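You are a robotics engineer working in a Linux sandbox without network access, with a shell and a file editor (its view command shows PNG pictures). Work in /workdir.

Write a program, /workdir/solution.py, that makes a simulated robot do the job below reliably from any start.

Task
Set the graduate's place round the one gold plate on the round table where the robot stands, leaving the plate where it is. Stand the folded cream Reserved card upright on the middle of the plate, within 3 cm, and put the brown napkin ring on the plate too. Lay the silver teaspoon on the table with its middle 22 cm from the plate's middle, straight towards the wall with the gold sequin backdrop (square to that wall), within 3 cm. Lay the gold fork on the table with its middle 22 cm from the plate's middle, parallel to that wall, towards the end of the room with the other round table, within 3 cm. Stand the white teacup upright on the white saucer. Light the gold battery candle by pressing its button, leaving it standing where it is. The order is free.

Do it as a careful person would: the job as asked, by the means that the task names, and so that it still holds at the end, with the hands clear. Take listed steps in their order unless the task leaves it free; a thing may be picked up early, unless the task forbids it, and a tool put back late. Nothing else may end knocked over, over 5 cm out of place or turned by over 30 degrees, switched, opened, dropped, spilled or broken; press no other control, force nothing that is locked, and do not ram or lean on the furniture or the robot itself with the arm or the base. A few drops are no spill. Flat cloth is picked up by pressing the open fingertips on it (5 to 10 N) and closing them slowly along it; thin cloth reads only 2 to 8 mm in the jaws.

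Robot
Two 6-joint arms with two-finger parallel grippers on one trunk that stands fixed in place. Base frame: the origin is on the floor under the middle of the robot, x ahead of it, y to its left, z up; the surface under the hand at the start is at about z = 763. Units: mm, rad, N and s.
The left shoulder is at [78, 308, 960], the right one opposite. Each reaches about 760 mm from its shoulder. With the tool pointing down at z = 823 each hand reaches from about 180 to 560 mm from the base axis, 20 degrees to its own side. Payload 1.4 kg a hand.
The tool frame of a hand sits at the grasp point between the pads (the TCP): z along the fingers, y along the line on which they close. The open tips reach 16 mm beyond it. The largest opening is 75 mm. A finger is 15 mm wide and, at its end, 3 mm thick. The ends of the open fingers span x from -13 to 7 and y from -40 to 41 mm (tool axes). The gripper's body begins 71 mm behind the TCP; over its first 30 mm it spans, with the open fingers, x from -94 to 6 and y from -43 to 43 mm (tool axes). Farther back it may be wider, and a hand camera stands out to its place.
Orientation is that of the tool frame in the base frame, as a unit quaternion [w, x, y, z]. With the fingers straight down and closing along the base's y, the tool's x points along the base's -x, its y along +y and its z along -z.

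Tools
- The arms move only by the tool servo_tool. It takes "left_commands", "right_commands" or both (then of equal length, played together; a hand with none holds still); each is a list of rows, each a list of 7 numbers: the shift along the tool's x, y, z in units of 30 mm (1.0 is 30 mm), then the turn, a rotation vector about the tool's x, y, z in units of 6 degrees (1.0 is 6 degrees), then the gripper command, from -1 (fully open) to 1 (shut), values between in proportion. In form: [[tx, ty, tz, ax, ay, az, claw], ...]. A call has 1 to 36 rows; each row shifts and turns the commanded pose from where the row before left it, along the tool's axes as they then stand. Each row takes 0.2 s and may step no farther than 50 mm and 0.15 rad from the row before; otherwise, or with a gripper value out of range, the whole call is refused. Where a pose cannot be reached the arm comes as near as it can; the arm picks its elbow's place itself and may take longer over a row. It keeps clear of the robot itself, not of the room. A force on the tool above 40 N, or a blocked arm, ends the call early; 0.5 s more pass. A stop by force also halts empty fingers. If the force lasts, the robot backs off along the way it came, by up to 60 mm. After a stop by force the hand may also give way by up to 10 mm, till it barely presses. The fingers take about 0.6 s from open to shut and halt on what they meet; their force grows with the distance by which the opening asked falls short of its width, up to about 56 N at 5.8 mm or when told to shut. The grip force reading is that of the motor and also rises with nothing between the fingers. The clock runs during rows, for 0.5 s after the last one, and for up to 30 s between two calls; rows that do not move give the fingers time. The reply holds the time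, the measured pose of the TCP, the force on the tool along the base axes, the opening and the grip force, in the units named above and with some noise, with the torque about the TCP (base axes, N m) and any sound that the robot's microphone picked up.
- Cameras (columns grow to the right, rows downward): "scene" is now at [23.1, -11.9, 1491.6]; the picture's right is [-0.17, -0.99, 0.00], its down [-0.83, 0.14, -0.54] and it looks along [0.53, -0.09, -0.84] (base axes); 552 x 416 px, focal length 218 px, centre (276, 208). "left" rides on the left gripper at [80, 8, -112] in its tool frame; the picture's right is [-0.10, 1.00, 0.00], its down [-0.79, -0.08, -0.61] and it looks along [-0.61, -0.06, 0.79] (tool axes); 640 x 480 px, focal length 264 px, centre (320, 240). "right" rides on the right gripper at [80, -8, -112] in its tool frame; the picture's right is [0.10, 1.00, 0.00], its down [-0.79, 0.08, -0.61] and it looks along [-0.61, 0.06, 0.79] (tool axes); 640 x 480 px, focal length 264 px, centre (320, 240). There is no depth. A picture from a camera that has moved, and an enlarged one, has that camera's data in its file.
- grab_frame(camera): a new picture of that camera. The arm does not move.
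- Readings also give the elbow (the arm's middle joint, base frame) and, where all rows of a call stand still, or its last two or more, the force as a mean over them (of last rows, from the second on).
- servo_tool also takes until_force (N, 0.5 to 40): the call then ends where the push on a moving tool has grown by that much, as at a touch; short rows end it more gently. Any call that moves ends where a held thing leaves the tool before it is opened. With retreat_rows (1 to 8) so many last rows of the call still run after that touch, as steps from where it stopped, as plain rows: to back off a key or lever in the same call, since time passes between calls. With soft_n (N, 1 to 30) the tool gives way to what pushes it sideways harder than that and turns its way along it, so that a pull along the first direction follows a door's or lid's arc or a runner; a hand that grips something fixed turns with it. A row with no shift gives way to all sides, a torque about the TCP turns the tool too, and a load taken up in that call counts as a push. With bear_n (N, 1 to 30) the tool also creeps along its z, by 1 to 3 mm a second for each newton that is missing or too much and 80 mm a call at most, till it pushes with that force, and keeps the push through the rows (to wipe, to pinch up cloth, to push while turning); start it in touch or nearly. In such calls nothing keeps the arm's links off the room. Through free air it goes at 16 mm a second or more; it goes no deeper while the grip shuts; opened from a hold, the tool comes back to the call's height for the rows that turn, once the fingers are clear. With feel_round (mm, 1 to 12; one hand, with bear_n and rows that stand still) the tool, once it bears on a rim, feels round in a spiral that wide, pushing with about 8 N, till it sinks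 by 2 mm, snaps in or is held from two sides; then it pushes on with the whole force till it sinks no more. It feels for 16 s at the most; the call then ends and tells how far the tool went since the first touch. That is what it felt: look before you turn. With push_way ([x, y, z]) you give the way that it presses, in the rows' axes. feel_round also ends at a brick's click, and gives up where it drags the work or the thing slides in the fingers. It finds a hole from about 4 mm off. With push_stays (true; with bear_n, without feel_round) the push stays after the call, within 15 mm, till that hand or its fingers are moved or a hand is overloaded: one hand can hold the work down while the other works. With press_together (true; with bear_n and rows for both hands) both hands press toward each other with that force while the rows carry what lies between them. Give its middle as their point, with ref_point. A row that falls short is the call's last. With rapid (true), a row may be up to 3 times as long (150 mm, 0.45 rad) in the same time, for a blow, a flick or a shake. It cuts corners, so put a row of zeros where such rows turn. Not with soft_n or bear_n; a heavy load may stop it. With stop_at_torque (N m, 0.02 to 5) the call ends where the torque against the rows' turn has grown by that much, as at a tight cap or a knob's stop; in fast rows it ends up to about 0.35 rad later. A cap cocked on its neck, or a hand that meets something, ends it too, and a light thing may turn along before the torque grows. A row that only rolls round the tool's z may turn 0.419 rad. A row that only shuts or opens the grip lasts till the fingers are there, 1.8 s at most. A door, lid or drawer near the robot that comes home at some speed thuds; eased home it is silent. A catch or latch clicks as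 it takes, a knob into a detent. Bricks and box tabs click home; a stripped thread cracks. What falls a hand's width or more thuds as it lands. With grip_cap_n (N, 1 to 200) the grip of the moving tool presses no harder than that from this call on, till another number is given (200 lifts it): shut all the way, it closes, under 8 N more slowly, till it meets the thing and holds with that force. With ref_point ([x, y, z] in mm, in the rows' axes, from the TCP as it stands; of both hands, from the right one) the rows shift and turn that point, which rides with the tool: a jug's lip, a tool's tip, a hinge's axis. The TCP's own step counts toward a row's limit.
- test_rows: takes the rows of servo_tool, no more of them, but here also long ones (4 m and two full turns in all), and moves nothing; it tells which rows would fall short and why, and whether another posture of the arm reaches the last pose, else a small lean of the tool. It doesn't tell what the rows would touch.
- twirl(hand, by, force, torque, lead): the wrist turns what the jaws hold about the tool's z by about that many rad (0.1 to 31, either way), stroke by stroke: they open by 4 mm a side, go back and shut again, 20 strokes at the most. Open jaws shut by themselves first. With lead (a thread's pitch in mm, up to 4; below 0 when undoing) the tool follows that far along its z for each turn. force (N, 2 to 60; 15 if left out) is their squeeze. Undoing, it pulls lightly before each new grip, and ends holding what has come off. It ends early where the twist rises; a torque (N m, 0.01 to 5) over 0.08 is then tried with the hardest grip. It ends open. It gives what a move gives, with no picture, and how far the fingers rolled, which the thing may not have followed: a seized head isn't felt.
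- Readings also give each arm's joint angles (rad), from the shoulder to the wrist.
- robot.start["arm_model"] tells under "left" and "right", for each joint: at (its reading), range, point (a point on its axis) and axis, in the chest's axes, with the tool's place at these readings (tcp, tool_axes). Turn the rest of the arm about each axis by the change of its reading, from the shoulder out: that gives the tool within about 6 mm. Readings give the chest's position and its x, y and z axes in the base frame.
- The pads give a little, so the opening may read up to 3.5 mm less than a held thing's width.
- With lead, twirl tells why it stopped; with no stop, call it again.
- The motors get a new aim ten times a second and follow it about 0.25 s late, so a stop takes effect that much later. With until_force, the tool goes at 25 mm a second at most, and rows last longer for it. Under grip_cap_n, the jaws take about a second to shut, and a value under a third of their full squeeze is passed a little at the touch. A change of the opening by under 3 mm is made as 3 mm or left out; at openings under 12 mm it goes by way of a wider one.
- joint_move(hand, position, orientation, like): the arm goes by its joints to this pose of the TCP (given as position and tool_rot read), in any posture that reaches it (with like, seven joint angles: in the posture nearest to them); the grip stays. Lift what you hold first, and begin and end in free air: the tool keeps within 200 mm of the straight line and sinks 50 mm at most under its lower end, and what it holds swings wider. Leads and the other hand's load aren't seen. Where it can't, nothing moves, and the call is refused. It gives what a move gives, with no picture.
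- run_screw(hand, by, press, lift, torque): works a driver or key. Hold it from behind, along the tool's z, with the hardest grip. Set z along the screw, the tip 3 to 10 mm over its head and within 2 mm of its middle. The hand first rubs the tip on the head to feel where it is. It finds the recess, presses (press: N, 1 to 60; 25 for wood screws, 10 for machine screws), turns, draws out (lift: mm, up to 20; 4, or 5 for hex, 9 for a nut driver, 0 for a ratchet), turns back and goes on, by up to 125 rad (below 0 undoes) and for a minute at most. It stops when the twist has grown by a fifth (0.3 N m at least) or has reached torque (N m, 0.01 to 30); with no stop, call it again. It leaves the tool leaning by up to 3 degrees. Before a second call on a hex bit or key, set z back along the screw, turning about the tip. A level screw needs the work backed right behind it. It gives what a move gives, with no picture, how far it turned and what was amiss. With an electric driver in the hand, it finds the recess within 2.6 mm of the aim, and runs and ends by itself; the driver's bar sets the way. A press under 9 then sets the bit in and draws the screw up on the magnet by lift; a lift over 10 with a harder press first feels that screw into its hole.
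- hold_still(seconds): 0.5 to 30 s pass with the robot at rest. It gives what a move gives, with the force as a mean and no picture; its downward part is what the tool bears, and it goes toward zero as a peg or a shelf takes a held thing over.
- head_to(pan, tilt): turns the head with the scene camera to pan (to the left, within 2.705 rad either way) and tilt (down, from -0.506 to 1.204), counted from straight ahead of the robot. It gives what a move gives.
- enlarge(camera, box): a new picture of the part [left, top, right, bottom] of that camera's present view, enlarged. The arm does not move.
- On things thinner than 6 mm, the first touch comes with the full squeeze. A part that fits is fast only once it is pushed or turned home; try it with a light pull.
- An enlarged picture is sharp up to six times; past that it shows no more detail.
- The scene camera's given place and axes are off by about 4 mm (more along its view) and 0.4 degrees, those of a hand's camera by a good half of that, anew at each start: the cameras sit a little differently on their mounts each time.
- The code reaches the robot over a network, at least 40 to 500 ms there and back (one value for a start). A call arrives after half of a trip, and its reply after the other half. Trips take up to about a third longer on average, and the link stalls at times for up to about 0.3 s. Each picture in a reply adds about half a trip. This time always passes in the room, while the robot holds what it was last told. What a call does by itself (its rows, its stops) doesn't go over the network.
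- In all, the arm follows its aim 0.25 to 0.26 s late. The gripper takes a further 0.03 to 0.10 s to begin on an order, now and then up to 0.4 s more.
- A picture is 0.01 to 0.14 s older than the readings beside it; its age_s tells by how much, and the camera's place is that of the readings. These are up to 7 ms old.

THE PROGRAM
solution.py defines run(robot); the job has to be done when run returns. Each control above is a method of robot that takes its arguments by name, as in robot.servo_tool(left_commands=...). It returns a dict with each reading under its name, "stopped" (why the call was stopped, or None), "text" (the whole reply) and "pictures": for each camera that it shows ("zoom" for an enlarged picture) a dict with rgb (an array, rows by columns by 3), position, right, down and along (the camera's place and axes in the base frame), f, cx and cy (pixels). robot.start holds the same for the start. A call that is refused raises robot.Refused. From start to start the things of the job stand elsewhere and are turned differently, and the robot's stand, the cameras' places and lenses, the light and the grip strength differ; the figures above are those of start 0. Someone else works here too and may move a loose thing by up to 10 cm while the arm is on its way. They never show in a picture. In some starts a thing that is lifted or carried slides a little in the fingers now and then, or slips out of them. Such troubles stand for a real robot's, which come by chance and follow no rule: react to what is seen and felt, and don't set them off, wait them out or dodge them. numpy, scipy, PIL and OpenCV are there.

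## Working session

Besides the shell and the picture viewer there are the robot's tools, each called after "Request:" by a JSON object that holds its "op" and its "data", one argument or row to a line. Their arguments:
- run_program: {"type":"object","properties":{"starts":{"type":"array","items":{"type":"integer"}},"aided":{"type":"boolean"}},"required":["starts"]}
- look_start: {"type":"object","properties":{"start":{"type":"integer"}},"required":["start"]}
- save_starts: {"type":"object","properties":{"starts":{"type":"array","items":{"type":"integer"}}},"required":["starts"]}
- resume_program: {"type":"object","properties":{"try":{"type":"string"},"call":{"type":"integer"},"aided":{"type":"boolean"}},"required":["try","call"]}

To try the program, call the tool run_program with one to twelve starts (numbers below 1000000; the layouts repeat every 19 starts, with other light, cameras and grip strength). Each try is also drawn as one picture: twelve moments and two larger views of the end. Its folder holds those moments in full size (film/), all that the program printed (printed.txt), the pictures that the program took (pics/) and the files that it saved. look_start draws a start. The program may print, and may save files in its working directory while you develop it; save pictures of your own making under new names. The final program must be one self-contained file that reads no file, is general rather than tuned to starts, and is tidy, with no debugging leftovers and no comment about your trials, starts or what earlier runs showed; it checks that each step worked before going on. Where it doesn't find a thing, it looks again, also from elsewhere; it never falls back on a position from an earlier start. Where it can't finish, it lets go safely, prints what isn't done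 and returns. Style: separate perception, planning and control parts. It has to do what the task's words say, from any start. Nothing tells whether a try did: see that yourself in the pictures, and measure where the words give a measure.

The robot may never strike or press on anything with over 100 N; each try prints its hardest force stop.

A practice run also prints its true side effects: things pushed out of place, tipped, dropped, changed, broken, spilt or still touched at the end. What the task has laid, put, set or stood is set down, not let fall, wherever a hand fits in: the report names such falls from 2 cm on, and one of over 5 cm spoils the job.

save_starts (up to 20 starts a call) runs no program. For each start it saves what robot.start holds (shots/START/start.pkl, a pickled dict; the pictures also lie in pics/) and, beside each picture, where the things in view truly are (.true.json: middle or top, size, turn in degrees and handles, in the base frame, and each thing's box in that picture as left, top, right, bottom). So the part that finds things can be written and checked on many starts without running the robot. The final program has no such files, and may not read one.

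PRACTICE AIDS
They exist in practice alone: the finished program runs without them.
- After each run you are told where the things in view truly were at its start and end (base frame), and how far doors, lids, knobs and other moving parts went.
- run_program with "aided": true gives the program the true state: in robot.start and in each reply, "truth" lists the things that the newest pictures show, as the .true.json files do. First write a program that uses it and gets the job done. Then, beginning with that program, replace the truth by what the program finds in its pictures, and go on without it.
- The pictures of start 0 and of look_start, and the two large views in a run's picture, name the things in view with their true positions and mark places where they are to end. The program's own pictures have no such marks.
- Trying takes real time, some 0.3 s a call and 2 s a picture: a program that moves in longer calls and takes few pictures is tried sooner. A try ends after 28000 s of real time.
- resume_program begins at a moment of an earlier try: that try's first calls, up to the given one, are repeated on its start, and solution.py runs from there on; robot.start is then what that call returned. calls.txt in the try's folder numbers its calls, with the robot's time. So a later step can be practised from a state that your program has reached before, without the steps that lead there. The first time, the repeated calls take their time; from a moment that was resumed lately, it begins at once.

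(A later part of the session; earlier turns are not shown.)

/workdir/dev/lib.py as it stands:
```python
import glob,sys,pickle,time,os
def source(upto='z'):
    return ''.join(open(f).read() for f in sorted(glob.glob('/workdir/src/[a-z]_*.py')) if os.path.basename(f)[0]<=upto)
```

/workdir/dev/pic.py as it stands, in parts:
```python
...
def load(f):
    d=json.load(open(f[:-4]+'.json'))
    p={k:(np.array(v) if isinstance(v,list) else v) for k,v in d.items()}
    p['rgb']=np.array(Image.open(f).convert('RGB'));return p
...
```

View /workdir/dev/s.png

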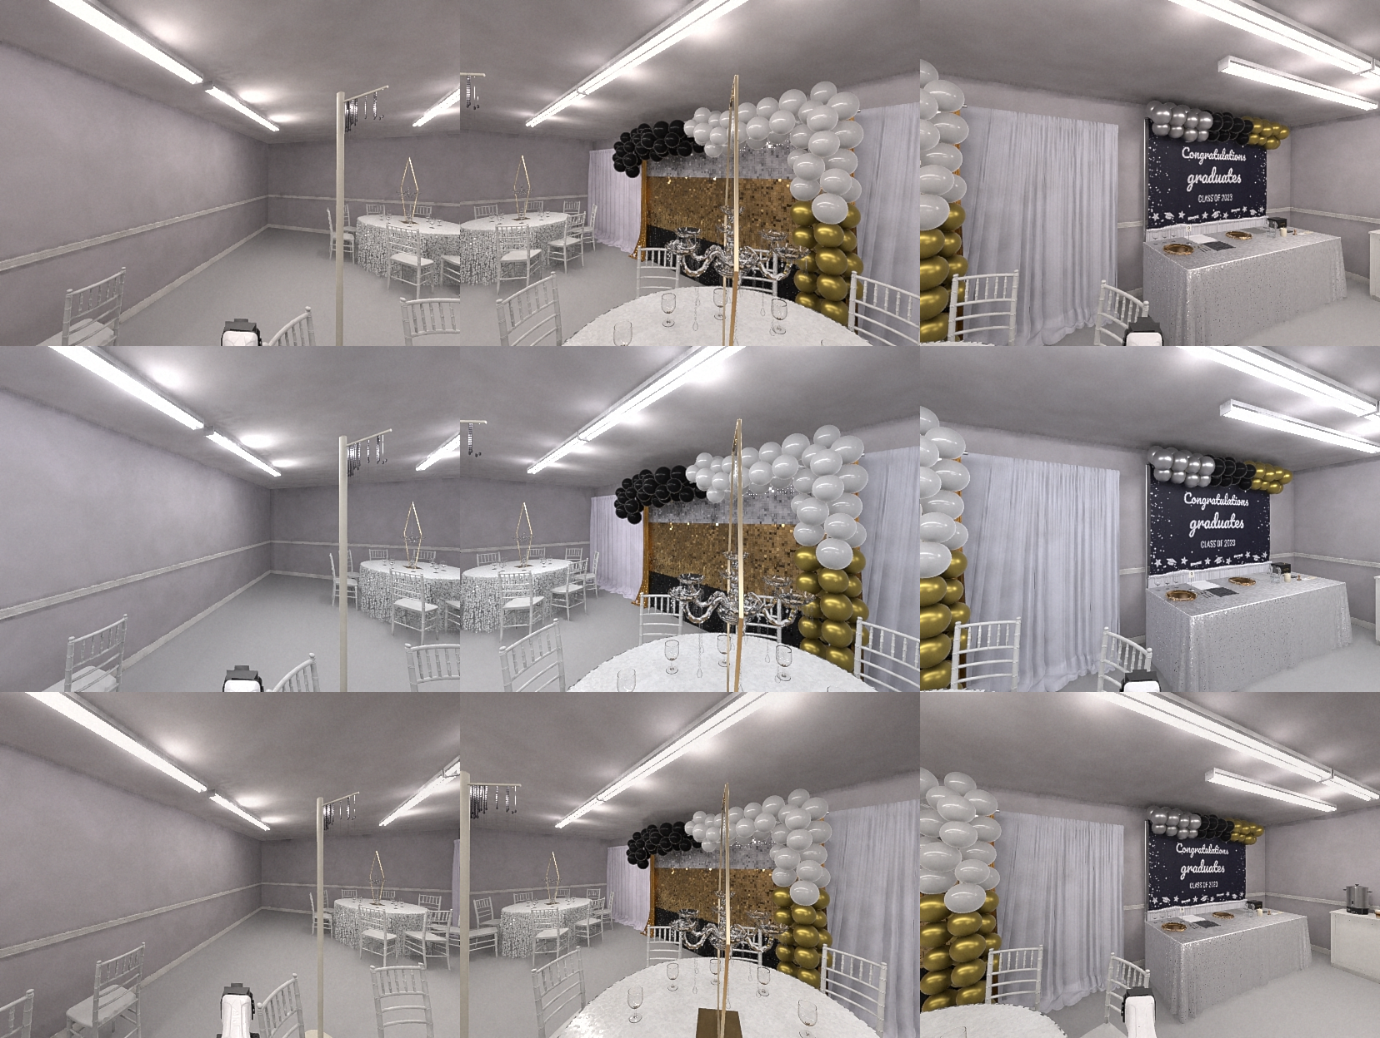

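```bash
cd /workdir/dev && for s in 55 57; do echo == $s; grep -n "" ../runs/017_start$s/log.txt | sed -n '/MOVE .* card/,/MOVE .* fork/p' | grep -v "glow\|LIT" | cut -c1-230 | head -90; done
```

```text
== 55
61:MOVE left card cost 0.6 [-1.1  0.  36.   0.  30.   0. ] [ 394.5 -142.2  350. ]
62:    77 open w 45.0
63:    78 l at [498.  42. 877.  -0.  30.  -0.] miss [-3.  -2.3 -1.9] lead [-0.1  0.7 -0.  -0.2] m 0.36 w 45.0
64:   look 80 innov [-0.1  0.4  0.   0.8 -2.1 -1.3] plate:0.00[-0.4  0.2] candle:0.71[-0.1  0.5] card:0.81[-0.5  1. ]
65:    81 l at [531.  44. 834.  -0.  30.  -0.] miss [ 2.  -0.8  1.5] lead [ 0.2  0.6 -0.3 -0.4] m 0.34 w 45.0
66:   look 83 innov [-0.   0.2 -0.1  0.2 -1.4 -0.6] plate:0.00[-0.2  0.4] candle:0.72[0.1 1.7] card:0.84[0.3 0.5]
67:    84 l at [528.  46. 810.  -0.  30.   0.] miss [-1.4  0.7 -0.5] lead [ 0.3  0.6  0.7 -0.9] m 0.36 w 45.0
68:    85 l at [528.  46. 805.  -0.  30.   0.] miss [-1.2  0.5 -1.2] lead [ 0.3  0.3  1.  -1.4] m 0.36 w 45.0
69:    86 l at [529.  46. 798.  -0.  30.   0.] miss [-0.4  0.8 -3. ] lead [ 0.4  0.4  0.2 -0.5] m 0.37 w 45.0
70:   lower -> False [-0.4  0.8 -0.8]
71:    87 shut w 17.0 7.1 [530.4  48.3 797.9  -0.3  30.2   0.6]
72:    88 l at [532.  48. 835.  -0.  30.   0.] miss [ 1.1 -0.6 -1.7] lead [ 0.2 -0.9 -0.6  0.5] m 0.34 w 17.0
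73:   TEXT 89 ['stopped in row 9 (left hand): the held thing left the tool; the commanded pose is now the measured one']
74:   STOP 89 stopped in row 9 (left hand): the held thing left the tool; the commanded pose is now the measured one
75:SETBACK the left arm was stopped: stopped in row 9 (left hand): the held thing left the tool; the commanded pose is now the measured one
76:    91 open w 36.2
77:    92 l at [434. -88. 881.  -7.  30.   0.] miss [ 0.2  1.6 -2.6] lead [-0.1 -0.9 -0.3  0.1] m 0.24 w 36.2
78:    93 l at [151. 549. 987.  68.  15.   0.] miss [ 0.5 -1.   2.5] lead [ 0.5 -0.4  0.7  0. ] m 0.38 w 36.2
79:   confirm 96 card 0.43 [ 430.2 -130.5] -> (0.45, array([ 431.7, -132.7,  -10.4]))
80:   confirm 97 ring 0.37 [405.3 -61.5] -> (0.66, array([407.4, -64.8,   1. ]))
81:SURVEY 97 plate[ 395 -142    6]0.73 candle[ 612 -135 -180]0.84 saucer[ 589 -397    1]0.75 card[ 432 -133  -10]0.45 ring[407 -65   1]0.66 fork[430 230   0]0.73 cup[ 431 -550 -172]0.67 spoon[ 380 -382    0]0.56
84:MOVE right card cost 0.0 [-4.2  0.  36.   0.  15.   0. ] [ 394.5 -142.2  350. ]
85:    99 open w 46.1
86:    100 r at [ 412. -132.  880.  -11.   15.   -0.] miss [-1.9 -2.7 -3.3] lead [ 0.4  0.3  0.3 -0.1] m 0.49 w 46.1
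87:   look 102 innov [ 0.1  0.3  0.7 -2.1 -1.5  4.6] plate:0.00[-2.1  0.2] candle:0.30[ 4.6 -1.9] saucer:0.61[ 1.6 -3.1] spoon:0.21[-0.3 -7.3] card:0.39[ 5.3 13.3]
88:    103 r at [ 435. -117.  837.  -10.   15.    0.] miss [2.  1.3 0.2] lead [ 0.4 -0.   0.1 -0.2] m 0.48 w 46.1
89:   look 105 innov [-0.1  0.4  0.2 -1.7 -0.6 -1.4] plate:0.00[0.2 1.3] candle:0.30[ 5.4 -2.4] saucer:0.62[ 1.4 -3.1] card:0.41[ 1.  -1.1]
90:    106 r at [ 433. -121.  815.   -9.   15.   -0.] miss [-0.9 -1.2 -0.1] lead [-0.   0.3  0.5 -0.1] m 0.48 w 46.1
91:    107 r at [ 433. -120.  810.   -9.   15.   -0.] miss [-1.2  0.3 -0.5] lead [ 0.2  0.3  0.3 -0.2] m 0.48 w 46.1
92:    108 r at [ 433. -120.  806.   -9.   15.    0.] miss [-0.4 -0.4 -0.6] lead [0.  0.4 0.3 0.1] m 0.48 w 46.1
93:    109 r at [ 431. -120.  801.   -9.   14.   -0.] miss [-2.6 -0.1 -2.4] lead [ 0.3  0.1 -0.  -0.1] m 0.47 w 46.1
94:   lower -> False [-2.6 -0.1 -2.4]
95:    110 shut w 11.8 7.4 [ 432.6 -120.9  802.    -9.1   14.7   -0.5]
96:   TEXT 111 ['stopped in row 3 (right hand): the held thing left the tool; the commanded pose is now the measured one']
97:   STOP 111 stopped in row 3 (right hand): the held thing left the tool; the commanded pose is now the measured one
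98:SETBACK the right arm was stopped: stopped in row 3 (right hand): the held thing left the tool; the commanded pose is now the measured one
99:    113 open w 36.0
100:    114 r at [ 431. -122.  863.   -9.   14.   -1.] miss [-1.1 -1.5 -1.3] lead [ 0.1 -0.6 -0.7  0.3] m 0.46 w 36.0
101:    115 r at [ 151. -551.  986.  -68.   15.   -0.] miss [ 0.8 -1.3  1.4] lead [-0.4 -0.9  0.9  0.1] m 0.44 w 36.0
102:   confirm 118 card 0.43 [ 429.4 -133.7] -> (0.46, array([ 434.7, -135.9,   -8.6]))
103:SURVEY 118 plate[ 395 -142    6]0.73 candle[ 612 -135 -180]0.84 saucer[ 589 -397    1]0.75 card[ 435 -136   -9]0.46 ring[407 -65   1]0.66 fork[430 230   0]0.73 cup[ 431 -550 -172]0.67 spoon[ 380 -382    0]0.56
106:MOVE right card cost 0.0 [-4.2  0.  36.   0.  15.   0. ] [ 394.5 -142.2  350. ]
107:    120 open w 46.1
108:    121 r at [ 416. -133.  882.   -9.   15.    0.] miss [-1.1  0.5 -1.2] lead [ 0.   0.4  0.3 -0.1] m 0.49 w 46.1
109:   look 123 innov [0.  0.1 0.  0.8 1.2 0.5] plate:0.00[-2.1  0.6] candle:0.42[ 3.9 -1.3] saucer:0.61[ 2.2 -2.3] card:0.40[-0.1 -3.3]
110:    124 r at [ 429. -140.  837.   -9.   15.   -0.] miss [-1.1 -1.2  0.1] lead [-0.4  0.6  0.2 -0.4] m 0.47 w 46.1
111:   look 126 innov [-0.1  0.2  0.1 -0.3 -0.1 -0.9] plate:0.00[-0.   1.1] saucer:0.39[ 0.  -1.7] card:0.41[ 0.9 -2.5]
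112:    127 r at [ 432. -142.  816.   -8.   15.   -0.] miss [ 0.1 -0.8  1.4] lead [-0.4  0.8  0.4 -0.7] m 0.46 w 46.1
113:    128 r at [ 430. -140.  810.   -8.   15.    0.] miss [-1.3  1.  -2.1] lead [ 0.   0.7 -0.  -0.2] m 0.45 w 46.1
114:    129 r at [ 430. -142.  805.   -8.   15.   -0.] miss [-1.3 -1.  -1.2] lead [-0.1  0.7 -0.2 -0.2] m 0.45 w 46.1
115:    130 r at [ 430. -141.  804.   -8.   15.    0.] miss [-1.4  0.3  0.9] lead [-0.1  0.9 -0.4 -0.5] m 0.45 w 46.1
116:   lower -> False [-1.4  0.3  0.9]
117:    131 shut w 9.1 6.5 [ 432.2 -139.7  803.7   -8.    14.9    0.3]
118:    132 r at [ 434. -139.  836.   -8.   15.    0.] miss [ 1.7  0.7 -0.9] lead [-0.1 -0.8 -0.4 -0. ] m 0.48 w 0.3
119:SETBACK the card is not in the grip
120:    133 open w 35.5
121:    134 r at [ 435. -139.  877.   -8.   15.    0.] miss [ 1.3 -0.   0.9] lead [-0.1 -0.9 -0.2 -0.1] m 0.47 w 35.5
122:    135 r at [ 149. -549.  986.  -68.   16.   -0.] miss [-0.6  0.6  1.1] lead [-0.6 -0.2  0.2  0.3] m 0.43 w 35.5
123:   confirm 138 card 0.44 [ 442.4 -114.9] -> None
124:   confirm 139 card 0.36 [837.1 -63.1] -> None
125:   confirm 140 card 0.35 [ 823.3 -184. ] -> None
126:   confirm 141 card 0.29 [ 465.9 -135.5] -> None
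127:   confirm 147 card 0.51 [ 449.4 -116.1] -> None
128:   confirm 148 card 0.40 [838.4 -62.5] -> None
129:   confirm 149 card 0.34 [ 827.3 -161.8] -> None
130:   confirm 150 card 0.30 [ 467.1 -134.5] -> None
131:   confirm 156 card 0.39 [ 444.  -119.2] -> None
132:   confirm 157 card 0.36 [833.5 -85.4] -> None
133:   confirm 158 card 0.35 [ 821.4 -186.6] -> None
134:   confirm 159 card 0.33 [ 464.4 -135.9] -> None
135:SURVEY 159 plate[ 395 -142    6]0.73 candle[ 612 -135 -180]0.84 saucer[ 589 -397    1]0.75 card[ 438 -140   -8]0.00 ring[407 -65   1]0.66 fork[430 230   0]0.73 cup[ 431 -550 -172]0.67 spoon[ 380 -382    0]0.56
138:MOVE left fork cost 0.4 [-12.1   0.    1.5   0.   25.    0. ] [550.5  12.9 330. ]
320:MOVE right card cost 0.1 [-4.2  0.  36.   0.  15.   0. ] [ 394.5 -142.2  350. ]
321:    417 open w 46.6
322:    418 r at [ 427. -109.  883.  -14.   15.    0.] miss [-0.7 -0.  -0.2] lead [ 0.   0.7  0.1 -0.2] m 0.45 w 46.6
323:   look 420 innov [ 0.3  0.1 -0.   2.1 -2.6  3.4] plate:0.00[-3.6  1.6] candle:0.55[2.9 0. ] saucer:0.51[ 2.2 -1.6] fork:0.57[2.7 3.2] spoon:0.36[ 2.  -2.3]
324:SETBACK the card is not where it was
325:    421 r at [ 428. -114.  925.  -14.   15.    0.] miss [-1.1 -1.6 -0.6] lead [ 0.  -0.5 -0.9  0.3] m 0.40 w 46.6
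326:    422 r at [ 149. -551.  987.  -68.   15.   -0.] miss [-1.1 -1.   2.2] lead [-0.2 -0.6  0.8 -0.1] m 0.43 w 46.6
327:   confirm 425 card 0.44 [ 446.6 -115.7] -> None
328:   confirm 426 card 0.36 [836.1 -62.6] -> None
329:   confirm 427 card 0.34 [ 821.2 -185. ] -> None
330:   confirm 428 card 0.31 [ 427.2 -133.3] -> None
331:   confirm 434 card 0.46 [ 449.8 -116.6] -> None
332:   confirm 435 card 0.39 [840.9 -63.2] -> None
333:   confirm 436 card 0.34 [ 828.5 -162.4] -> None
334:   confirm 437 card 0.30 [ 468.7 -134.2] -> None
335:   confirm 443 card 0.38 [ 445.8 -117. ] -> None
336:   confirm 444 card 0.38 [833.5 -85.4] -> None
337:   confirm 445 card 0.38 [ 821.4 -186.7] -> None
== 57
60:MOVE left card cost 0.6 [  1.1  -0.   36.  180.   30.    0. ] [ 429.2 -101.5  170. ]
61:    77 open w 45.3
62:    78 l at [559. 106. 880.  -1.  30.  -0.] miss [ 2.1 -1.2  0.8] lead [-0.1  0.3  0.6 -0.1] m 0.31 w 45.3
63:   look 80 innov [-0.2  0.1 -0.1  0.2 -0.9  0.2] plate:0.00[ 0.7 -0. ] candle:0.78[-1.6  0.9] card:0.85[-1.6 -0.5]
64:    81 l at [584. 109. 833.  -0.  30.   0.] miss [-0.3  2.5 -0.1] lead [ 0.2  0.7 -0.4 -0.4] m 0.28 w 45.3
65:   look 83 innov [-0.1 -0.  -0.2  0.  -1.6 -0.8] plate:0.00[0.9 0.4] candle:0.78[-2.6  2. ] card:0.83[-0.   0.2]
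66:    84 l at [583. 106. 811.  -1.  30.  -0.] miss [-1.3 -0.8  0.1] lead [ 0.1  1.2 -0.3  0.2] m 0.30 w 45.3
67:    85 l at [584. 107. 804.  -1.  30.   0.] miss [-0.4  0.3 -2.7] lead [ 0.3  1.  -1.3  0.3] m 0.30 w 45.3
68:    86 l at [584. 106. 799.  -1.  30.  -0.] miss [-0.5  0.1 -1.6] lead [ 0.2  0.9 -0.4  0.3] m 0.31 w 45.3
69:   lower -> False [-0.5  0.1 -0.2]
70:    87 shut w 18.3 5.9 [582.4 107.  795.8  -0.6  29.3   0.1]
71:    88 l at [582. 108. 832.  -1.  29.   0.] miss [-0.2  0.5 -4.7] lead [ 0.2 -1.1 -0.4  0.4] m 0.27 w 18.3
72:   TEXT 89 ['stopped in row 8 (left hand): the held thing left the tool; the commanded pose is now the measured one']
73:   STOP 89 stopped in row 8 (left hand): the held thing left the tool; the commanded pose is now the measured one
74:SETBACK the left arm was stopped: stopped in row 8 (left hand): the held thing left the tool; the commanded pose is now the measured one
75:    91 open w 36.0
76:    92 l at [497.  -9. 876.  -6.  30.   0.] miss [-0.4 -0.1 -3.5] lead [ 0.1 -0.9 -0.6  0.6] m 0.28 w 36.0
77:    93 l at [148. 549. 985.  68.  15.  -0.] miss [-1.8 -0.6  0.5] lead [-0.2 -0.4  0.   0.7] m 0.37 w 36.0
78:   confirm 96 card 0.74 [527.1  18.5] -> (0.75, array([ 529. ,   19.9, -180.3]))
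79:SURVEY 96 plate[ 429 -101    0]0.80 candle[ 650  -96 -179]0.85 saucer[ 643 -381    0]0.78 card[ 529   20 -180]0.75 ring[ 444  -36 -414]0.69 fork[478 237   0]0.71 cup[ 499 -574  144]0.72 spoon[ 392 -419   -1]0.62
82:MOVE left card cost 0.6 [  1.1  -0.   36.  180.   30.    0. ] [ 429.2 -101.5  170. ]
83:    98 open w 45.9
84:    99 l at [496.  16. 892.  -1.  30.   0.] miss [-3.4 -4.  -1.7] lead [ 0.1 -0.7  0.  -0.2] m 0.30 w 45.9
85:   look 101 innov [ 0.4  0.1  0.2  1.5  1.6 -1.7] plate:0.00[-0.  -0.4] candle:0.47[-1.5  0.6] saucer:0.38[-1.   0.3] card:0.68[-0.4 -1.3]
86:    102 l at [529.  17. 856.  -1.  31.  -0.] miss [ 1.3 -1.5  7.8] lead [ 0.5  1.4 -1.2  0.1] m 0.28 w 45.9
87:   look 104 innov [-0.2 -0.  -0.1  1.2 -1.1 -1.5] plate:0.00[ 0.7 -0.3] candle:0.43[-2.1  2.5] saucer:0.25[-1.2  2.2] card:0.69[-2.3  0.6]
88:    105 l at [524.  19. 846.  -0.  30.   0.] miss [-1.5 -0.1 -1.9] lead [ 0.1  1.2 -0.2  0.7] m 0.29 w 45.9
89:    106 l at [526.  21. 823.  -0.  30.   0.] miss [ 0.5  1.7 -2.7] lead [ 0.4  0.9  0.1 -0.3] m 0.31 w 45.9
90:    107 l at [525.  18. 819.  -0.  30.   0.] miss [-0.5 -0.8 -0. ] lead [ 0.2  0.5  0.2 -0.3] m 0.31 w 45.9
91:    108 l at [526.  21. 813.  -0.  30.  -0.] miss [ 0.9  2.1 -1.9] lead [ 0.3  1.2 -0.7  0.6] m 0.32 w 45.9
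92:   lower -> False [ 0.9  2.1 -0.6]
93:    109 shut w 20.5 6.0 [525.9  23.  809.7   0.   29.7   0.1]
94:    110 l at [525.  23. 833.   0.  29.   1.] miss [-0.4  0.1 -4.4] lead [ 0.1 -1.1  0.  -0.1] m 0.29 w 20.5
95:   TEXT 111 ['stopped in row 7 (left hand): the held thing left the tool; the commanded pose is now the measured one']
96:   STOP 111 stopped in row 7 (left hand): the held thing left the tool; the commanded pose is now the measured one
97:SETBACK the left arm was stopped: stopped in row 7 (left hand): the held thing left the tool; the commanded pose is now the measured one
98:    113 open w 36.0
99:    114 l at [450. -74. 880.  -8.  30.   0.] miss [-0.9  1.  -4.4] lead [-0.  -0.5 -1.2  0.8] m 0.24 w 36.0
100:    115 l at [150. 551. 988.  68.  16.   0.] miss [0.1 0.9 3.3] lead [ 0.3 -0.4  0.3  0.6] m 0.37 w 36.0
101:   confirm 118 card 0.43 [473.5 -88.5] -> None
102:   confirm 119 card 0.28 [ 488.6 -109.1] -> None
103:   confirm 120 card 0.26 [410.  224.2] -> None
104:   confirm 121 card 0.24 [430.8 255.2] -> None
105:   confirm 127 card 0.43 [467.7 -88.9] -> None
106:   confirm 128 card 0.30 [ 857.5 -125.3] -> None
107:   confirm 129 card 0.27 [422.4 252.5] -> None
108:   confirm 130 card 0.27 [540.7 -20.4] -> None
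109:   confirm 136 card 0.42 [478.  -88.3] -> None
110:   confirm 137 card 0.29 [ 465.2 -110.5] -> None
111:   confirm 138 card 0.25 [ 492.1 -110.3] -> None
112:   confirm 139 card 0.24 [414.2 225. ] -> None
113:SURVEY 139 plate[ 429 -101    0]0.80 candle[ 650  -96 -179]0.85 saucer[ 643 -381    0]0.78 card[ 452  -76 -188]0.00 ring[ 444  -36 -414]0.69 fork[478 237   0]0.71 cup[ 499 -574  144]0.72 spoon[ 392 -419   -1]0.62
116:MOVE left fork cost 0.5 [-12.1   0.    1.5   0.   25.    0. ] [583.4  55.5 330. ]
```

```bash
cd /workdir/dev && head -22 ../runs/017_start58/log.txt | cut -c1-260; grep -n "" ../runs/017_start58/log.txt | sed -n '/MOVE .* cup/,$p' | grep "MOVE\|SURVEY\|confirm\|look" | cut -c1-260
```

```text
    1 r at [ 151. -554.  987.  -68.   15.   -0.] miss [ 1.4 -3.6  1.6] lead [-0.3 -1.4  1.6 -0.6] m 0.37 w 75.1
    2 l at [148. 550. 984.  68.  15.   0.] miss [-2.2 -0.5 -0.8] lead [-0.1 -0.1 -0.1 -0.1] m 0.38 w 75.1
   confirm 17 plate 0.75 [ 352.7 -183.9] -> (0.79, array([ 355. , -184.6,   -0.2]))
   confirm 18 candle 0.75 [ 574.5 -176.5] -> (0.86, array([ 574.4, -176.9,  178. ]))
   confirm 19 saucer 0.68 [ 585.5 -476.5] -> (0.84, array([ 586.3, -477.8,    0. ]))
   confirm 20 card 0.76 [480.   38.2] -> (0.9, array([480.6,  37.9,  -0. ]))
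   confirm 21 ring 0.72 [624.8 147.7] -> (0.9, array([625.1, 148.4,  -8.7]))
   confirm 22 fork 0.44 [482.6 244. ] -> (0.72, array([486.4, 243.9,  -0.1]))
   confirm 23 cup 0.67 [ 488.8 -648.2] -> (0.62, array([ 488.7, -646.2,  -64. ]))
   confirm 24 spoon 0.40 [ 340.4 -425.8] -> (0.59, array([ 341.5, -426.4,   -0.3]))
SURVEY 24 plate[ 355 -185    0]0.79 candle[ 574 -177  178]0.86 saucer[ 586 -478    0]0.84 card[481  38   0]0.90 ring[625 148  -9]0.90 fork[486 244   0]0.72 cup[ 489 -646  -64]0.62 spoon[ 341 -426    0]0.59
   glow -0.22
LIT 25 False
    26 r at [ 265. -221.  959.   21.    7.    0.] miss [-6.2 -3.5 -3.9] lead [0.4 0.3 0.2 0. ] m 0.34 w 75.1
   look 28 innov [-0.7  2.5 -0.2 -9.5 -4.  -3.8] spoon:0.28[0.1 0.1]
    29 r at [ 333. -191.  912.   22.   25.   -0.] miss [-3.5  0.6 -1.4] lead [-0.1  1.1 -0.4 -0.3] m 0.31 w 75.1
   look 31 innov [ 0.4  0.5  0.7 -3.3 -4.4  3.5] candle:0.28[-0.3  0.4] card:0.36[0.7 0.3]
SETBACK the right hand does not see the plate
    32 r at [ 152. -555.  986.  -68.   15.   -0.] miss [ 2.  -5.1  0.9] lead [-0.6 -0.4  0.4  0. ] m 0.41 w 75.1
SURVEY 34 plate[ 355 -185    0]0.79 candle[ 574 -177  178]0.86 saucer[ 586 -478    0]0.84 card[481  38   0]0.90 ring[625 148  -9]0.90 fork[486 244   0]0.72 cup[ 489 -646  -64]0.62 spoon[ 341 -426    0]0.59
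   glow -0.22
LIT 35 False
194:MOVE right cup cost 0.0 [-38.7 -11.1  41.  100.   15.   -7. ] [ 586.3 -477.8  300. ]
197:   look 218 innov [-0.   0.1  0.1  2.  -0.2  1.9] plate:0.00[ 0.5 -1. ] spoon:0.31[-26.7  47.9] cup:0.42[-2.2  2.6]
199:   look 221 innov [ 0.3  0.2  0.3 -0.5  1.8 -2.1] plate:0.00[ 1.2 -1.5] spoon:0.28[-42.3  37.2] cup:0.41[-1.4  1.3]
210:   look 232 innov [ 0.3  0.  -0.3 -0.7 -2.9  2.4] plate:0.00[-0.6  0.4] candle:0.40[ 0.7 -0.3] spoon:0.53[-1.5  0.8] saucer:0.29[3.4 0.7]
222:   confirm 246 cup 0.48 [ 601.8 -473.1] -> (0.46, array([ 601.4, -472.3,  -60.1]))
223:SURVEY 246 plate[ 355 -185    0]0.79 candle[ 574 -177  178]0.86 saucer[ 590 -477   -1]0.29 card[ 358 -186   -1]0.87 ring[ 343 -116   18]0.56 fork[508 -31 -31]0.67 cup[ 601 -472  -60]0.46 spoon[ 511 -340   20]0.60
226:MOVE right cup cost 0.0 [-23.6 -32.6  41.  330.   15.    7. ] [ 589.7 -477.1  300. ]
229:   look 251 innov [ 0.7 -0.3  0.3  1.2  3.9  0.7] saucer:0.50[ 1.6 -3.3] cup:0.35[-2.3 -1.2]
231:   look 254 innov [-0.2 -0.1  0.1  1.3 -0.2 -2.9] saucer:0.53[-3.3 -1.2] cup:0.37[-0.7  1.9]
241:   look 264 innov [ 0.1 -0.1  0.1 -0.2  1.1 -0.2] saucer:0.41[ 0.8 -4.3]
253:   confirm 278 saucer 0.55 [ 586.5 -477.6] -> (0.68, array([ 586.1, -477.3,    1. ]))
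254:   confirm 279 cup 0.51 [ 596.8 -485.7] -> (0.47, array([ 596.6, -487.6, -419.9]))
255:SURVEY 279 plate[ 355 -185    0]0.79 candle[ 574 -177  178]0.86 saucer[ 586 -477    1]0.68 card[ 358 -186   -1]0.87 ring[ 343 -116   18]0.56 fork[508 -31 -31]0.67 cup[ 597 -488 -420]0.47 spoon[ 511 -340   20]0.60
258:MOVE right cup cost 0.0 [-23.6 -32.6  41.  330.   15.    7. ] [ 586.1 -477.3  300. ]
261:   look 284 innov [ 0.1 -0.  -0.2 -0.3 -0.7 -0.7] saucer:0.56[ 1.8 -0.5] cup:0.36[-1.2  2.8]
263:   look 287 innov [-0.1 -0.3 -0.2  0.4 -0.4 -1. ] saucer:0.46[0.2 0.1] cup:0.38[-1.2  1.3]
274:   look 298 innov [-0.2 -0.1 -0.1 -0.2 -0.3 -0.1] saucer:0.57[1.3 1. ]
287:   confirm 313 cup 0.46 [ 593.7 -479.7] -> (0.45, array([ 592.7, -481.7, -420. ]))
288:SURVEY 313 plate[ 355 -185    0]0.79 candle[ 574 -177  178]0.86 saucer[ 587 -476    1]0.57 card[ 358 -186   -1]0.87 ring[ 343 -116   18]0.56 fork[508 -31 -31]0.67 cup[ 593 -482 -420]0.45 spoon[ 511 -340   20]0.60
293:   look 318 innov [ 0.3  0.6  0.2 -3.   0.3 -1.5] plate:0.00[0.5 0.2] candle:0.62[ 0.  -0.4]
295:   look 321 innov [ 0.1 -0.   0.  -0.7 -0.4  0.3] plate:0.00[0.3 0. ] fork:0.37[0.4 0.2] candle:0.52[0.  0.4]
306:SURVEY 332 plate[ 355 -185    0]0.79 candle[ 574 -177  174]0.52 saucer[ 587 -476    1]0.57 card[ 358 -186   -1]0.87 ring[ 343 -116   18]0.56 fork[508 -31 -31]0.67 cup[ 593 -482 -420]0.45 spoon[ 511 -340   20]0.60
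```

```bash
cd /workdir/dev && python3 - <<'E'
import pickle,cv2,numpy as np
def get(d,n):
    recs,pics=pickle.load(open(f'../runs/{d}/looks.pkl','rb'));p=pics[n];return cv2.resize(cv2.imdecode(p['png'],1),(480,360))
rows=[np.hstack([get('017_start55',n) for n in (96,105,138)]),np.hstack([get('017_start55',420),get('017_start57',118),get('017_start57',127)]),np.hstack([get('017_start57',96),get('017_start57',104),get('016_start46',104)])]
cv2.imwrite('s.png',np.vstack(rows)[...,::-1])
E
cat ../shots/0/*scene*.true.json 2>/dev/null | head -60; ls ../shots/0 ../shots/0/pics
```

```text
../shots/0:
pics
start.pkl

../shots/0/pics:
000_left.json
000_left.png
000_left.true.json
000_right.json
000_right.png
000_right.true.json
000_scene.json
000_scene.png
000_scene.true.json
```

View /workdir/dev/s.png

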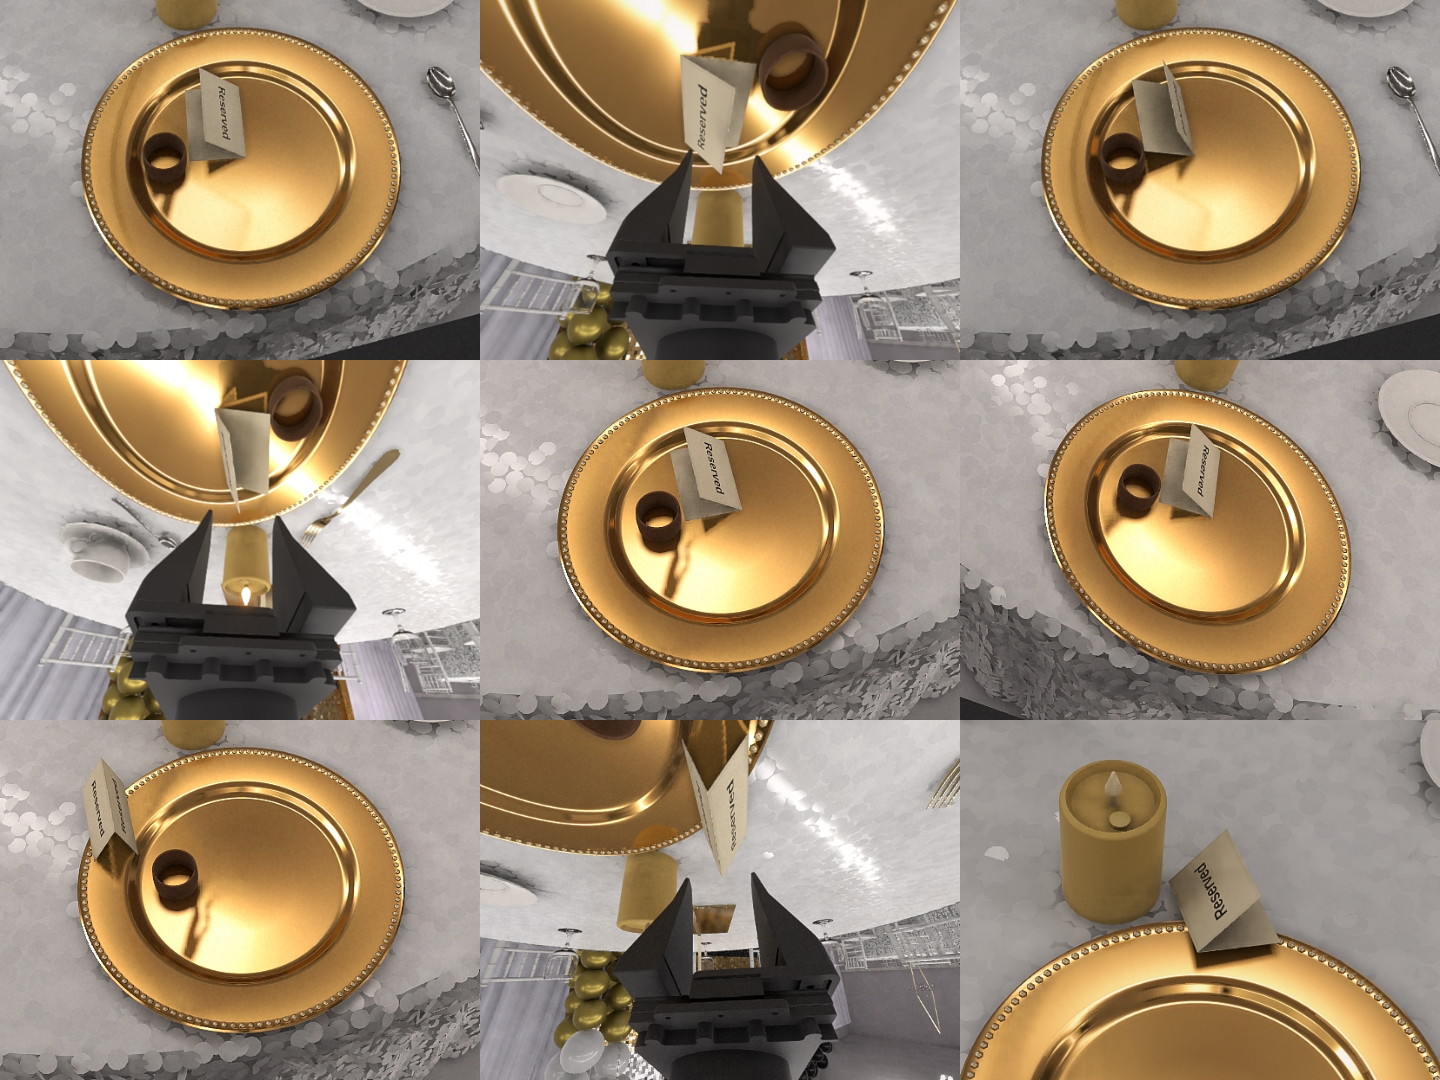

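```bash
cd /workdir/dev && for d in ../runs/009* ../runs/01[0-2]* ../runs/01[67]*; do [ -f $d/log.txt ] && awk -v d=$(basename $d) '/^MOVE/{k=$3;n=0} / shut w/{n=0;w=$4} / [lr] at /{n++} /STOP.*held thing/{print d,k,"move#",n+1,$5,$6,"w",w} /not in the grip/{print d,k,"NOTGRIP after",n}' $d/log.txt; done; cat drop.py; grep -h "size\|name" ../shots/0/pics/000_scene.true.json | head -5; python3 -c "
import json;d=json.load(open('../shots/0/pics/000_scene.true.json'))
for t in (d if isinstance(d,list) else d.values()): print(t)" | cut -c1-400
```

```text
012_start28 ring move# 1 row 6 w 44.6
012_start28 fork move# 2 row 10 w 9.0
012_start31 cup move# 2 row 1 w 6.6
012_start33 spoon move# 1 row 4 w 4.9
012_start35 card move# 3 row 18 w 9.2
016_start42 card move# 1 row 4 w 15.5
016_start45 fork move# 2 row 4 w 8.5
016_start45 fork move# 2 row 7 w 8.9
016_start46 card NOTGRIP after 0
016_start46 card move# 2 row 17 w 43.0
017_start55 card move# 2 row 9 w 17.0
017_start55 card move# 1 row 3 w 11.8
017_start55 card NOTGRIP after 1
017_start56 fork move# 2 row 7 w 8.8
017_start57 card move# 2 row 8 w 18.3
017_start57 card move# 2 row 7 w 20.5
017_start57 spoon move# 2 row 14 w 5.0
017_start58 card move# 2 row 4 w 16.5
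017_start60 fork move# 1 row 3 w 9.2
017_start60 fork move# 1 row 3 w 8.7
017_start64 fork move# 2 row 12 w 8.8
017_start64 spoon move# 1 row 3 w 5.1

# ---------------- dev fault injection: let go over the dish's rim on the first carry
_carry = PlaceSetting.carry; _rng = np.random.default_rng()
def _carryf(s, arm, hold, target):
    kind = target.kind
    if s.tries[kind] > 1 or kind not in ('ring', 'card', 'cup'): return _carry(s, arm, hold, target)
    dish = s.things['saucer' if kind == 'cup' else 'plate']; r = _rng.uniform(25, 90) if kind == 'cup' else _rng.uniform(100, 185)
    route = carry_route(arm.eye, kind, hold, arm.stance, stances_at(target.pose, hold, target.lift), s.others(kind))[1]
    arm.follow(route[:1], step=10); arm.settle(route[0], tolerance=6)
    pts = np.vstack([np.linspace(a, b, 80) for a, b in zip(route, route[1:])])
    i = next(i for i, p in enumerate(pts) if distance(pose_in(p, hold), dish.xy) < r)
    arm.follow([route[1]] * (i > 80) + [pts[i]], step=20)
    arm.set_opening(min(75, GRIPS[kind].opening + 10)); arm.rise(30); arm.shut(10)
    raise Setback(f'test drop at r {r:.0f}')
PlaceSetting.carry = _carryf
{"time_s": 0.0, "things": [{"name": "table card", "centre": [586.0, 103.0, 791.0], "size": [90.0, 45.0, 56.0], "yaw": 0.0, "tilt": 0, "foot_top_z": [763.0, 819.0], "box": [218, 176, 230, 203]}, {"name": "charger", "top": [431.0, -106.0, 767.0], "size": [166.0, 166.0], "yaw": -135.0}, {"name": "teaspoon", "centre": [397.0, -424.0, 770.0], "size": [140.0, 29.0, 14.0], "yaw": 0.0, "tilt": 0, "foot_top_z": [763.0, 777.0], "handles": [[378.0, -424.0, 770.0]], "box": [357, 201, 371, 229]}, {"name": "front round table", "top": [1025.0, -106.0, 763.0], "size": [1040.0, 1040.0], "yaw": -135.0}, {"name": "fork", "centre": [478.0, 232.0, 771.0], "size":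 [186.0, 25.0, 16.0], "yaw": 0.0, "tilt": 0, "foot_top_z": [763.0, 779.0], "box": [187, 198, 194, 243]}, {"name": "napkin ring", "centre": [756.0, 261.0, 777.0], "size": [46.0, 46.0, 28.0], "yaw": -43.0, "tilt": 0, "foot_top_z": [763.0, 791.0], "box": [179, 160, 191, 171]}, {"name": "teacup", "centre": [495.0, -572.0, 794.0], "size": [112.0, 86.0, 62.0], "yaw": 146.0, "tilt": 0, "foot_top_z": [763.0, 825.0], "handles": [[452.0, -542.0, 803.0]], "box": [381, 169, 406, 194]}, {"name": "gold candle button", "centre": [632.0, -99.0, 858.0], "moves": "slides", "axis": [0.0, 0.0, -1.0], "now": -0.0, "shut_open": [0.0, 2.0]}, {"name": "charger plate", "centre": [431.0, -106.0, 772.0], "size": [332.0, 332.0, 18.0], "yaw": -135.0, "tilt": 0, "foot_top_z": [763.0, 781.0], "box": [236, 181, 325, 259]}, {"name": "battery candle", "centre": [651.0, -99.0, 825.0], "size": [75.0, 75.0, 124.0], "yaw": -90.0, "tilt": 0, "foot_top_z": [763.0, 887.0], "box": [260, 152, 279, 182]}, {"name": "saucer", "centre": [647.0, -384.0, 773.0], "size": [150.0, 148.0, 20.0], "yaw": 137.0, "tilt": 0, "foot_top_z": [763.0, 783.0], "box": [317, 152, 334, 167]}]}
0.0
[{'name': 'table card', 'centre': [586.0, 103.0, 791.0], 'size': [90.0, 45.0, 56.0], 'yaw': 0.0, 'tilt': 0, 'foot_top_z': [763.0, 819.0], 'box': [218, 176, 230, 203]}, {'name': 'charger', 'top': [431.0, -106.0, 767.0], 'size': [166.0, 166.0], 'yaw': -135.0}, {'name': 'teaspoon', 'centre': [397.0, -424.0, 770.0], 'size': [140.0, 29.0, 14.0], 'yaw': 0.0, 'tilt': 0, 'foot_top_z': [763.0, 777.0], 'han
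```

```bash
cd /workdir/dev && sed -n '194,222p;226,252p' ../runs/017_start58/log.txt | cut -c1-200; cat showlook.py; python3 showlook.py ../runs/017_start58 28 31 218 232 264 298
```

```text
MOVE right cup cost 0.0 [-38.7 -11.1  41.  100.   15.   -7. ] [ 586.3 -477.8  300. ]
    215 open w 36.0
    216 r at [ 453. -623.  880.   36.   15.   -7.] miss [ 1.9  0.8 -4. ] lead [ 0.3 -1.8  1.5 -0.6] m 0.26 w 36.0
   look 218 innov [-0.   0.1  0.1  2.  -0.2  1.9] plate:0.00[ 0.5 -1. ] spoon:0.31[-26.7  47.9] cup:0.42[-2.2  2.6]
    219 r at [ 458. -613.  837.   37.   15.   -7.] miss [-1.2  0.6 -0.6] lead [ 0.3 -1.   0.9 -0.4] m 0.33 w 36.0
   look 221 innov [ 0.3  0.2  0.3 -0.5  1.8 -2.1] plate:0.00[ 1.2 -1.5] spoon:0.28[-42.3  37.2] cup:0.41[-1.4  1.3]
    222 r at [ 460. -614.  823.   36.   15.   -8.] miss [ 1.9 -1.2  6.7] lead [ 0.3  0.1  1.4 -0.6] m 0.34 w 36.0
    223 r at [ 458. -612.  815.   36.   15.   -7.] miss [-0.5 -0.  -0.9] lead [ 0.2  0.1  1.  -0.4] m 0.35 w 36.0
    224 r at [ 458. -611.  810.   36.   15.   -7.] miss [-0.1  1.8 -1. ] lead [ 0.   0.3  0.7 -0.2] m 0.35 w 36.0
    225 r at [ 457. -613.  806.   36.   15.   -7.] miss [-1.8 -0.3 -0.1] lead [ 0.1  0.2  0.9 -0.6] m 0.35 w 36.0
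    226 r at [ 458. -613.  803.   36.   15.   -7.] miss [-0.4 -0.5 -0.6] lead [ 0.2  0.2  0.9 -0.6] m 0.36 w 36.0
   lower -> False [-0.4 -0.5 -0.6]
    227 shut w 5.2 30.9 [ 458.4 -611.9  802.9   35.9   15.2   -7. ]
    228 r at [ 453. -608.  831.   36.   15.   -5.] miss [ -5.7   4.3 -10.6] lead [ 0.1 -1.4 -1.5  0.5] m 0.33 w 5.2
    229 r at [ 457. -612.  845.   36.   15.   -7.] miss [-0.9  0.3  2.8] lead [-0.  -1.3 -0.9 -0.4] m 0.32 w 5.2
    230 r at [ 558. -449.  846.   40.   15.   -7.] miss [0.9 0.6 4.1] lead [ 0.4  0.1 -0.8 -0.5] m 0.27 w 5.2
   look 232 innov [ 0.3  0.  -0.3 -0.7 -2.9  2.4] plate:0.00[-0.6  0.4] candle:0.40[ 0.7 -0.3] spoon:0.53[-1.5  0.8] saucer:0.29[3.4 0.7]
    233 r at [ 560. -447.  831.   40.   15.   -7.] miss [-0.9  1.7 -0.6] lead [ 0.1  0.4 -0.6 -0.6] m 0.28 w 5.2
    234 r at [ 559. -449.  820.   40.   15.   -7.] miss [-1.9  0.3 -1.9] lead [-0.3  0.6 -1.1 -0.4] m 0.29 w 5.2
    235 r at [ 560. -449.  813.   40.   15.   -7.] miss [-1.2  0.3 -2.7] lead [-0.2  0.3 -1.  -0.5] m 0.29 w 5.2
    236 r at [ 562. -450.  811.   40.   15.   -7.] miss [ 0.8 -0.7  1.4] lead [ 0.   0.2 -0.2 -1. ] m 0.29 w 5.2
    237 r at [ 565. -450.  810.   40.   16.   -8.] miss [ 4.3 -1.1  3.7] lead [ 0.2 -0.   0.4 -0.8] m 0.30 w 5.2
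    238 r at [ 565. -449.  810.   40.   16.   -8.] miss [ 4.2 -0.3  3.1] lead [0.1 0.7 0.2 0.9] m 0.30 w 5.2
    239 r at [ 564. -451.  810.   40.   16.   -8.] miss [ 3.4 -1.5  4.1] lead [-0.2  1.1 -0.3  1.4] m 0.30 w 5.2
   lower -> True [ 3.3 -1.4  0.3]
    241 open w 28.1
    242 r at [ 572. -453.  856.   40.   17.   -9.] miss [ 8.  -1.9  5.4] lead [ 0.1 -1.2  0.1  0.2] m 0.25 w 28.1
    243 r at [ 148. -552.  984.  -68.   16.   -0.] miss [-1.7 -1.8 -0.9] lead [-0.1 -0.9  0.   1. ] m 0.42 w 28.1
   confirm 246 cup 0.48 [ 601.8 -473.1] -> (0.46, array([ 601.4, -472.3,  -60.1]))
MOVE right cup cost 0.0 [-23.6 -32.6  41.  330.   15.    7. ] [ 589.7 -477.1  300. ]
    248 open w 36.0
    249 r at [ 564. -456.  897.  -90.   15.    8.] miss [ 2.5 -1.5  6.8] lead [-0.1  0.8 -0.7  0.6] m 0.18 w 36.0
   look 251 innov [ 0.7 -0.3  0.3  1.2  3.9  0.7] saucer:0.50[ 1.6 -3.3] cup:0.35[-2.3 -1.2]
    252 r at [ 556. -468.  840.  -90.   15.    6.] miss [-2.5  1.3 -4.4] lead [-0.2  0.2  0.4 -0.2] m 0.24 w 36.0
   look 254 innov [-0.2 -0.1  0.1  1.3 -0.2 -2.9] saucer:0.53[-3.3 -1.2] cup:0.37[-0.7  1.9]
    255 r at [ 557. -465.  818.  -89.   15.    6.] miss [-1.8  2.7 -4.4] lead [ 0.1 -1.3  0.6 -0.6] m 0.27 w 36.0
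    256 r at [ 560. -468.  815.  -89.   15.    7.] miss [ 1.6 -0.4  1.1] lead [-0.2 -1.2  0.5 -0.2] m 0.28 w 36.0
    257 r at [ 559. -469.  813.  -90.   15.    7.] miss [ 0.4 -1.4  2. ] lead [-0.   0.2  0.5 -0.1] m 0.28 w 36.0
    258 r at [ 559. -467.  811.  -90.   15.    7.] miss [0.2 0.8 0.9] lead [0.2 0.5 0.  0.2] m 0.29 w 36.0
   lower -> False [0.2 0.8 0.9]
    259 shut w 4.9 31.5 [ 558.3 -466.9  810.9  -89.8   14.9    7.2]
    260 r at [ 552. -465.  832.  -90.   14.    6.] miss [ -6.2   2.4 -10.3] lead [ 0.3 -1.2 -1.8  0.4] m 0.26 w 4.9
    261 r at [ 559. -469.  845.  -90.   15.    7.] miss [ 0.5 -1.7  3. ] lead [ 0.1 -1.1 -1.3 -0.4] m 0.25 w 4.9
    262 r at [ 547. -475.  839.  -90.   15.    6.] miss [-3.  -1.8 -3. ] lead [ 0.2 -1.3 -0.7 -0.4] m 0.28 w 4.9
   look 264 innov [ 0.1 -0.1  0.1 -0.2  1.1 -0.2] saucer:0.41[ 0.8 -4.3]
    265 r at [ 550. -478.  836.  -90.   15.    7.] miss [-0.8 -0.8  4. ] lead [ 0.1  0.1 -0.4 -1. ] m 0.27 w 4.9
    266 r at [ 554. -477.  823.  -90.   15.    8.] miss [ 3.  -0.1  1.4] lead [ 0.2  0.1 -0.2 -0.5] m 0.28 w 4.9
    267 r at [ 552. -477.  819.  -90.   15.    7.] miss [ 1.4  0.6 -0. ] lead [ 0.2 -0.1  0.2 -0.8] m 0.29 w 4.9
    268 r at [ 550. -476.  814.  -90.   15.    7.] miss [-0.9  1.2 -1.8] lead [ 0.1 -0.3 -0.  -0.8] m 0.29 w 4.9
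    269 r at [ 550. -478.  812.  -90.   15.    7.] miss [-0.4 -0.4  2.5] lead [ 0.1  0.2  0.3 -1.2] m 0.29 w 4.9
    270 r at [ 553. -477.  811.  -90.   15.    8.] miss [ 2.6 -0.2  2.6] lead [ 0.1  0.3  0.6 -1.1] m 0.30 w 4.9
    271 r at [ 553. -478.  810.  -90.   15.    8.] miss [ 2.5 -0.8  3.8] lead [ 0.1  0.7  0.5 -0.7] m 0.30 w 4.9
   lower -> True [ 2.3 -0.6  0.7]
    273 open w 27.8
    274 r at [ 561. -482.  854.  -90.   16.    9.] miss [ 5.4 -2.8  3. ] lead [ 0.2 -1.7  0.5 -0. ] m 0.25 w 27.8
    275 r at [ 151. -548.  986.  -68.   16.    0.] miss [0.9 1.8 1. ] lead [-0.2 -0.8  0.5  0.3] m 0.42 w 27.8
# showlook.py RUN n n n ... : overlays of hand looks (green: before, red: after)
from lib import *
exec(source('h'))
import vis
run=sys.argv[1];recs,pics=pickle.load(open(f'/workdir/runs/{run}/looks.pkl','rb'))
def pic(n):
    p=dict(pics[n]);p['rgb']=cv2.imdecode(p['png'],1);return p
ims=[]
for n in map(int,sys.argv[2:]):
    p=pic(n);r=[r for r in recs if r['n']==n]
    if not r: ims.append(p['rgb']);continue
    r=r[0];eye=HandEye(Linkage(1 if r['hand']=='left' else -1));eye.mounts=[r['mount']]
    reading=Pose(r['tip'],r['axes']);v=eye.view(p,reading,min(r['opening'],73.9),r['held'])
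    im=vis.overlay(globals(),p['rgb'],v,v.camera.moved(r['e0'],r['tip']),[Thing(*t) for t in r['things']],(0,255,0))
    im=vis.overlay(globals(),p['rgb'],v,v.camera.moved(r['e1'],r['tip']),[Thing(*t) for t in r['seen']],(255,0,0),im)
    cv2.putText(im,str(n),(4,470),0,.6,(255,255,0));ims.append(im)
vis.grid(ims,min(3,len(ims)) if len(ims)!=4 else 2)
```

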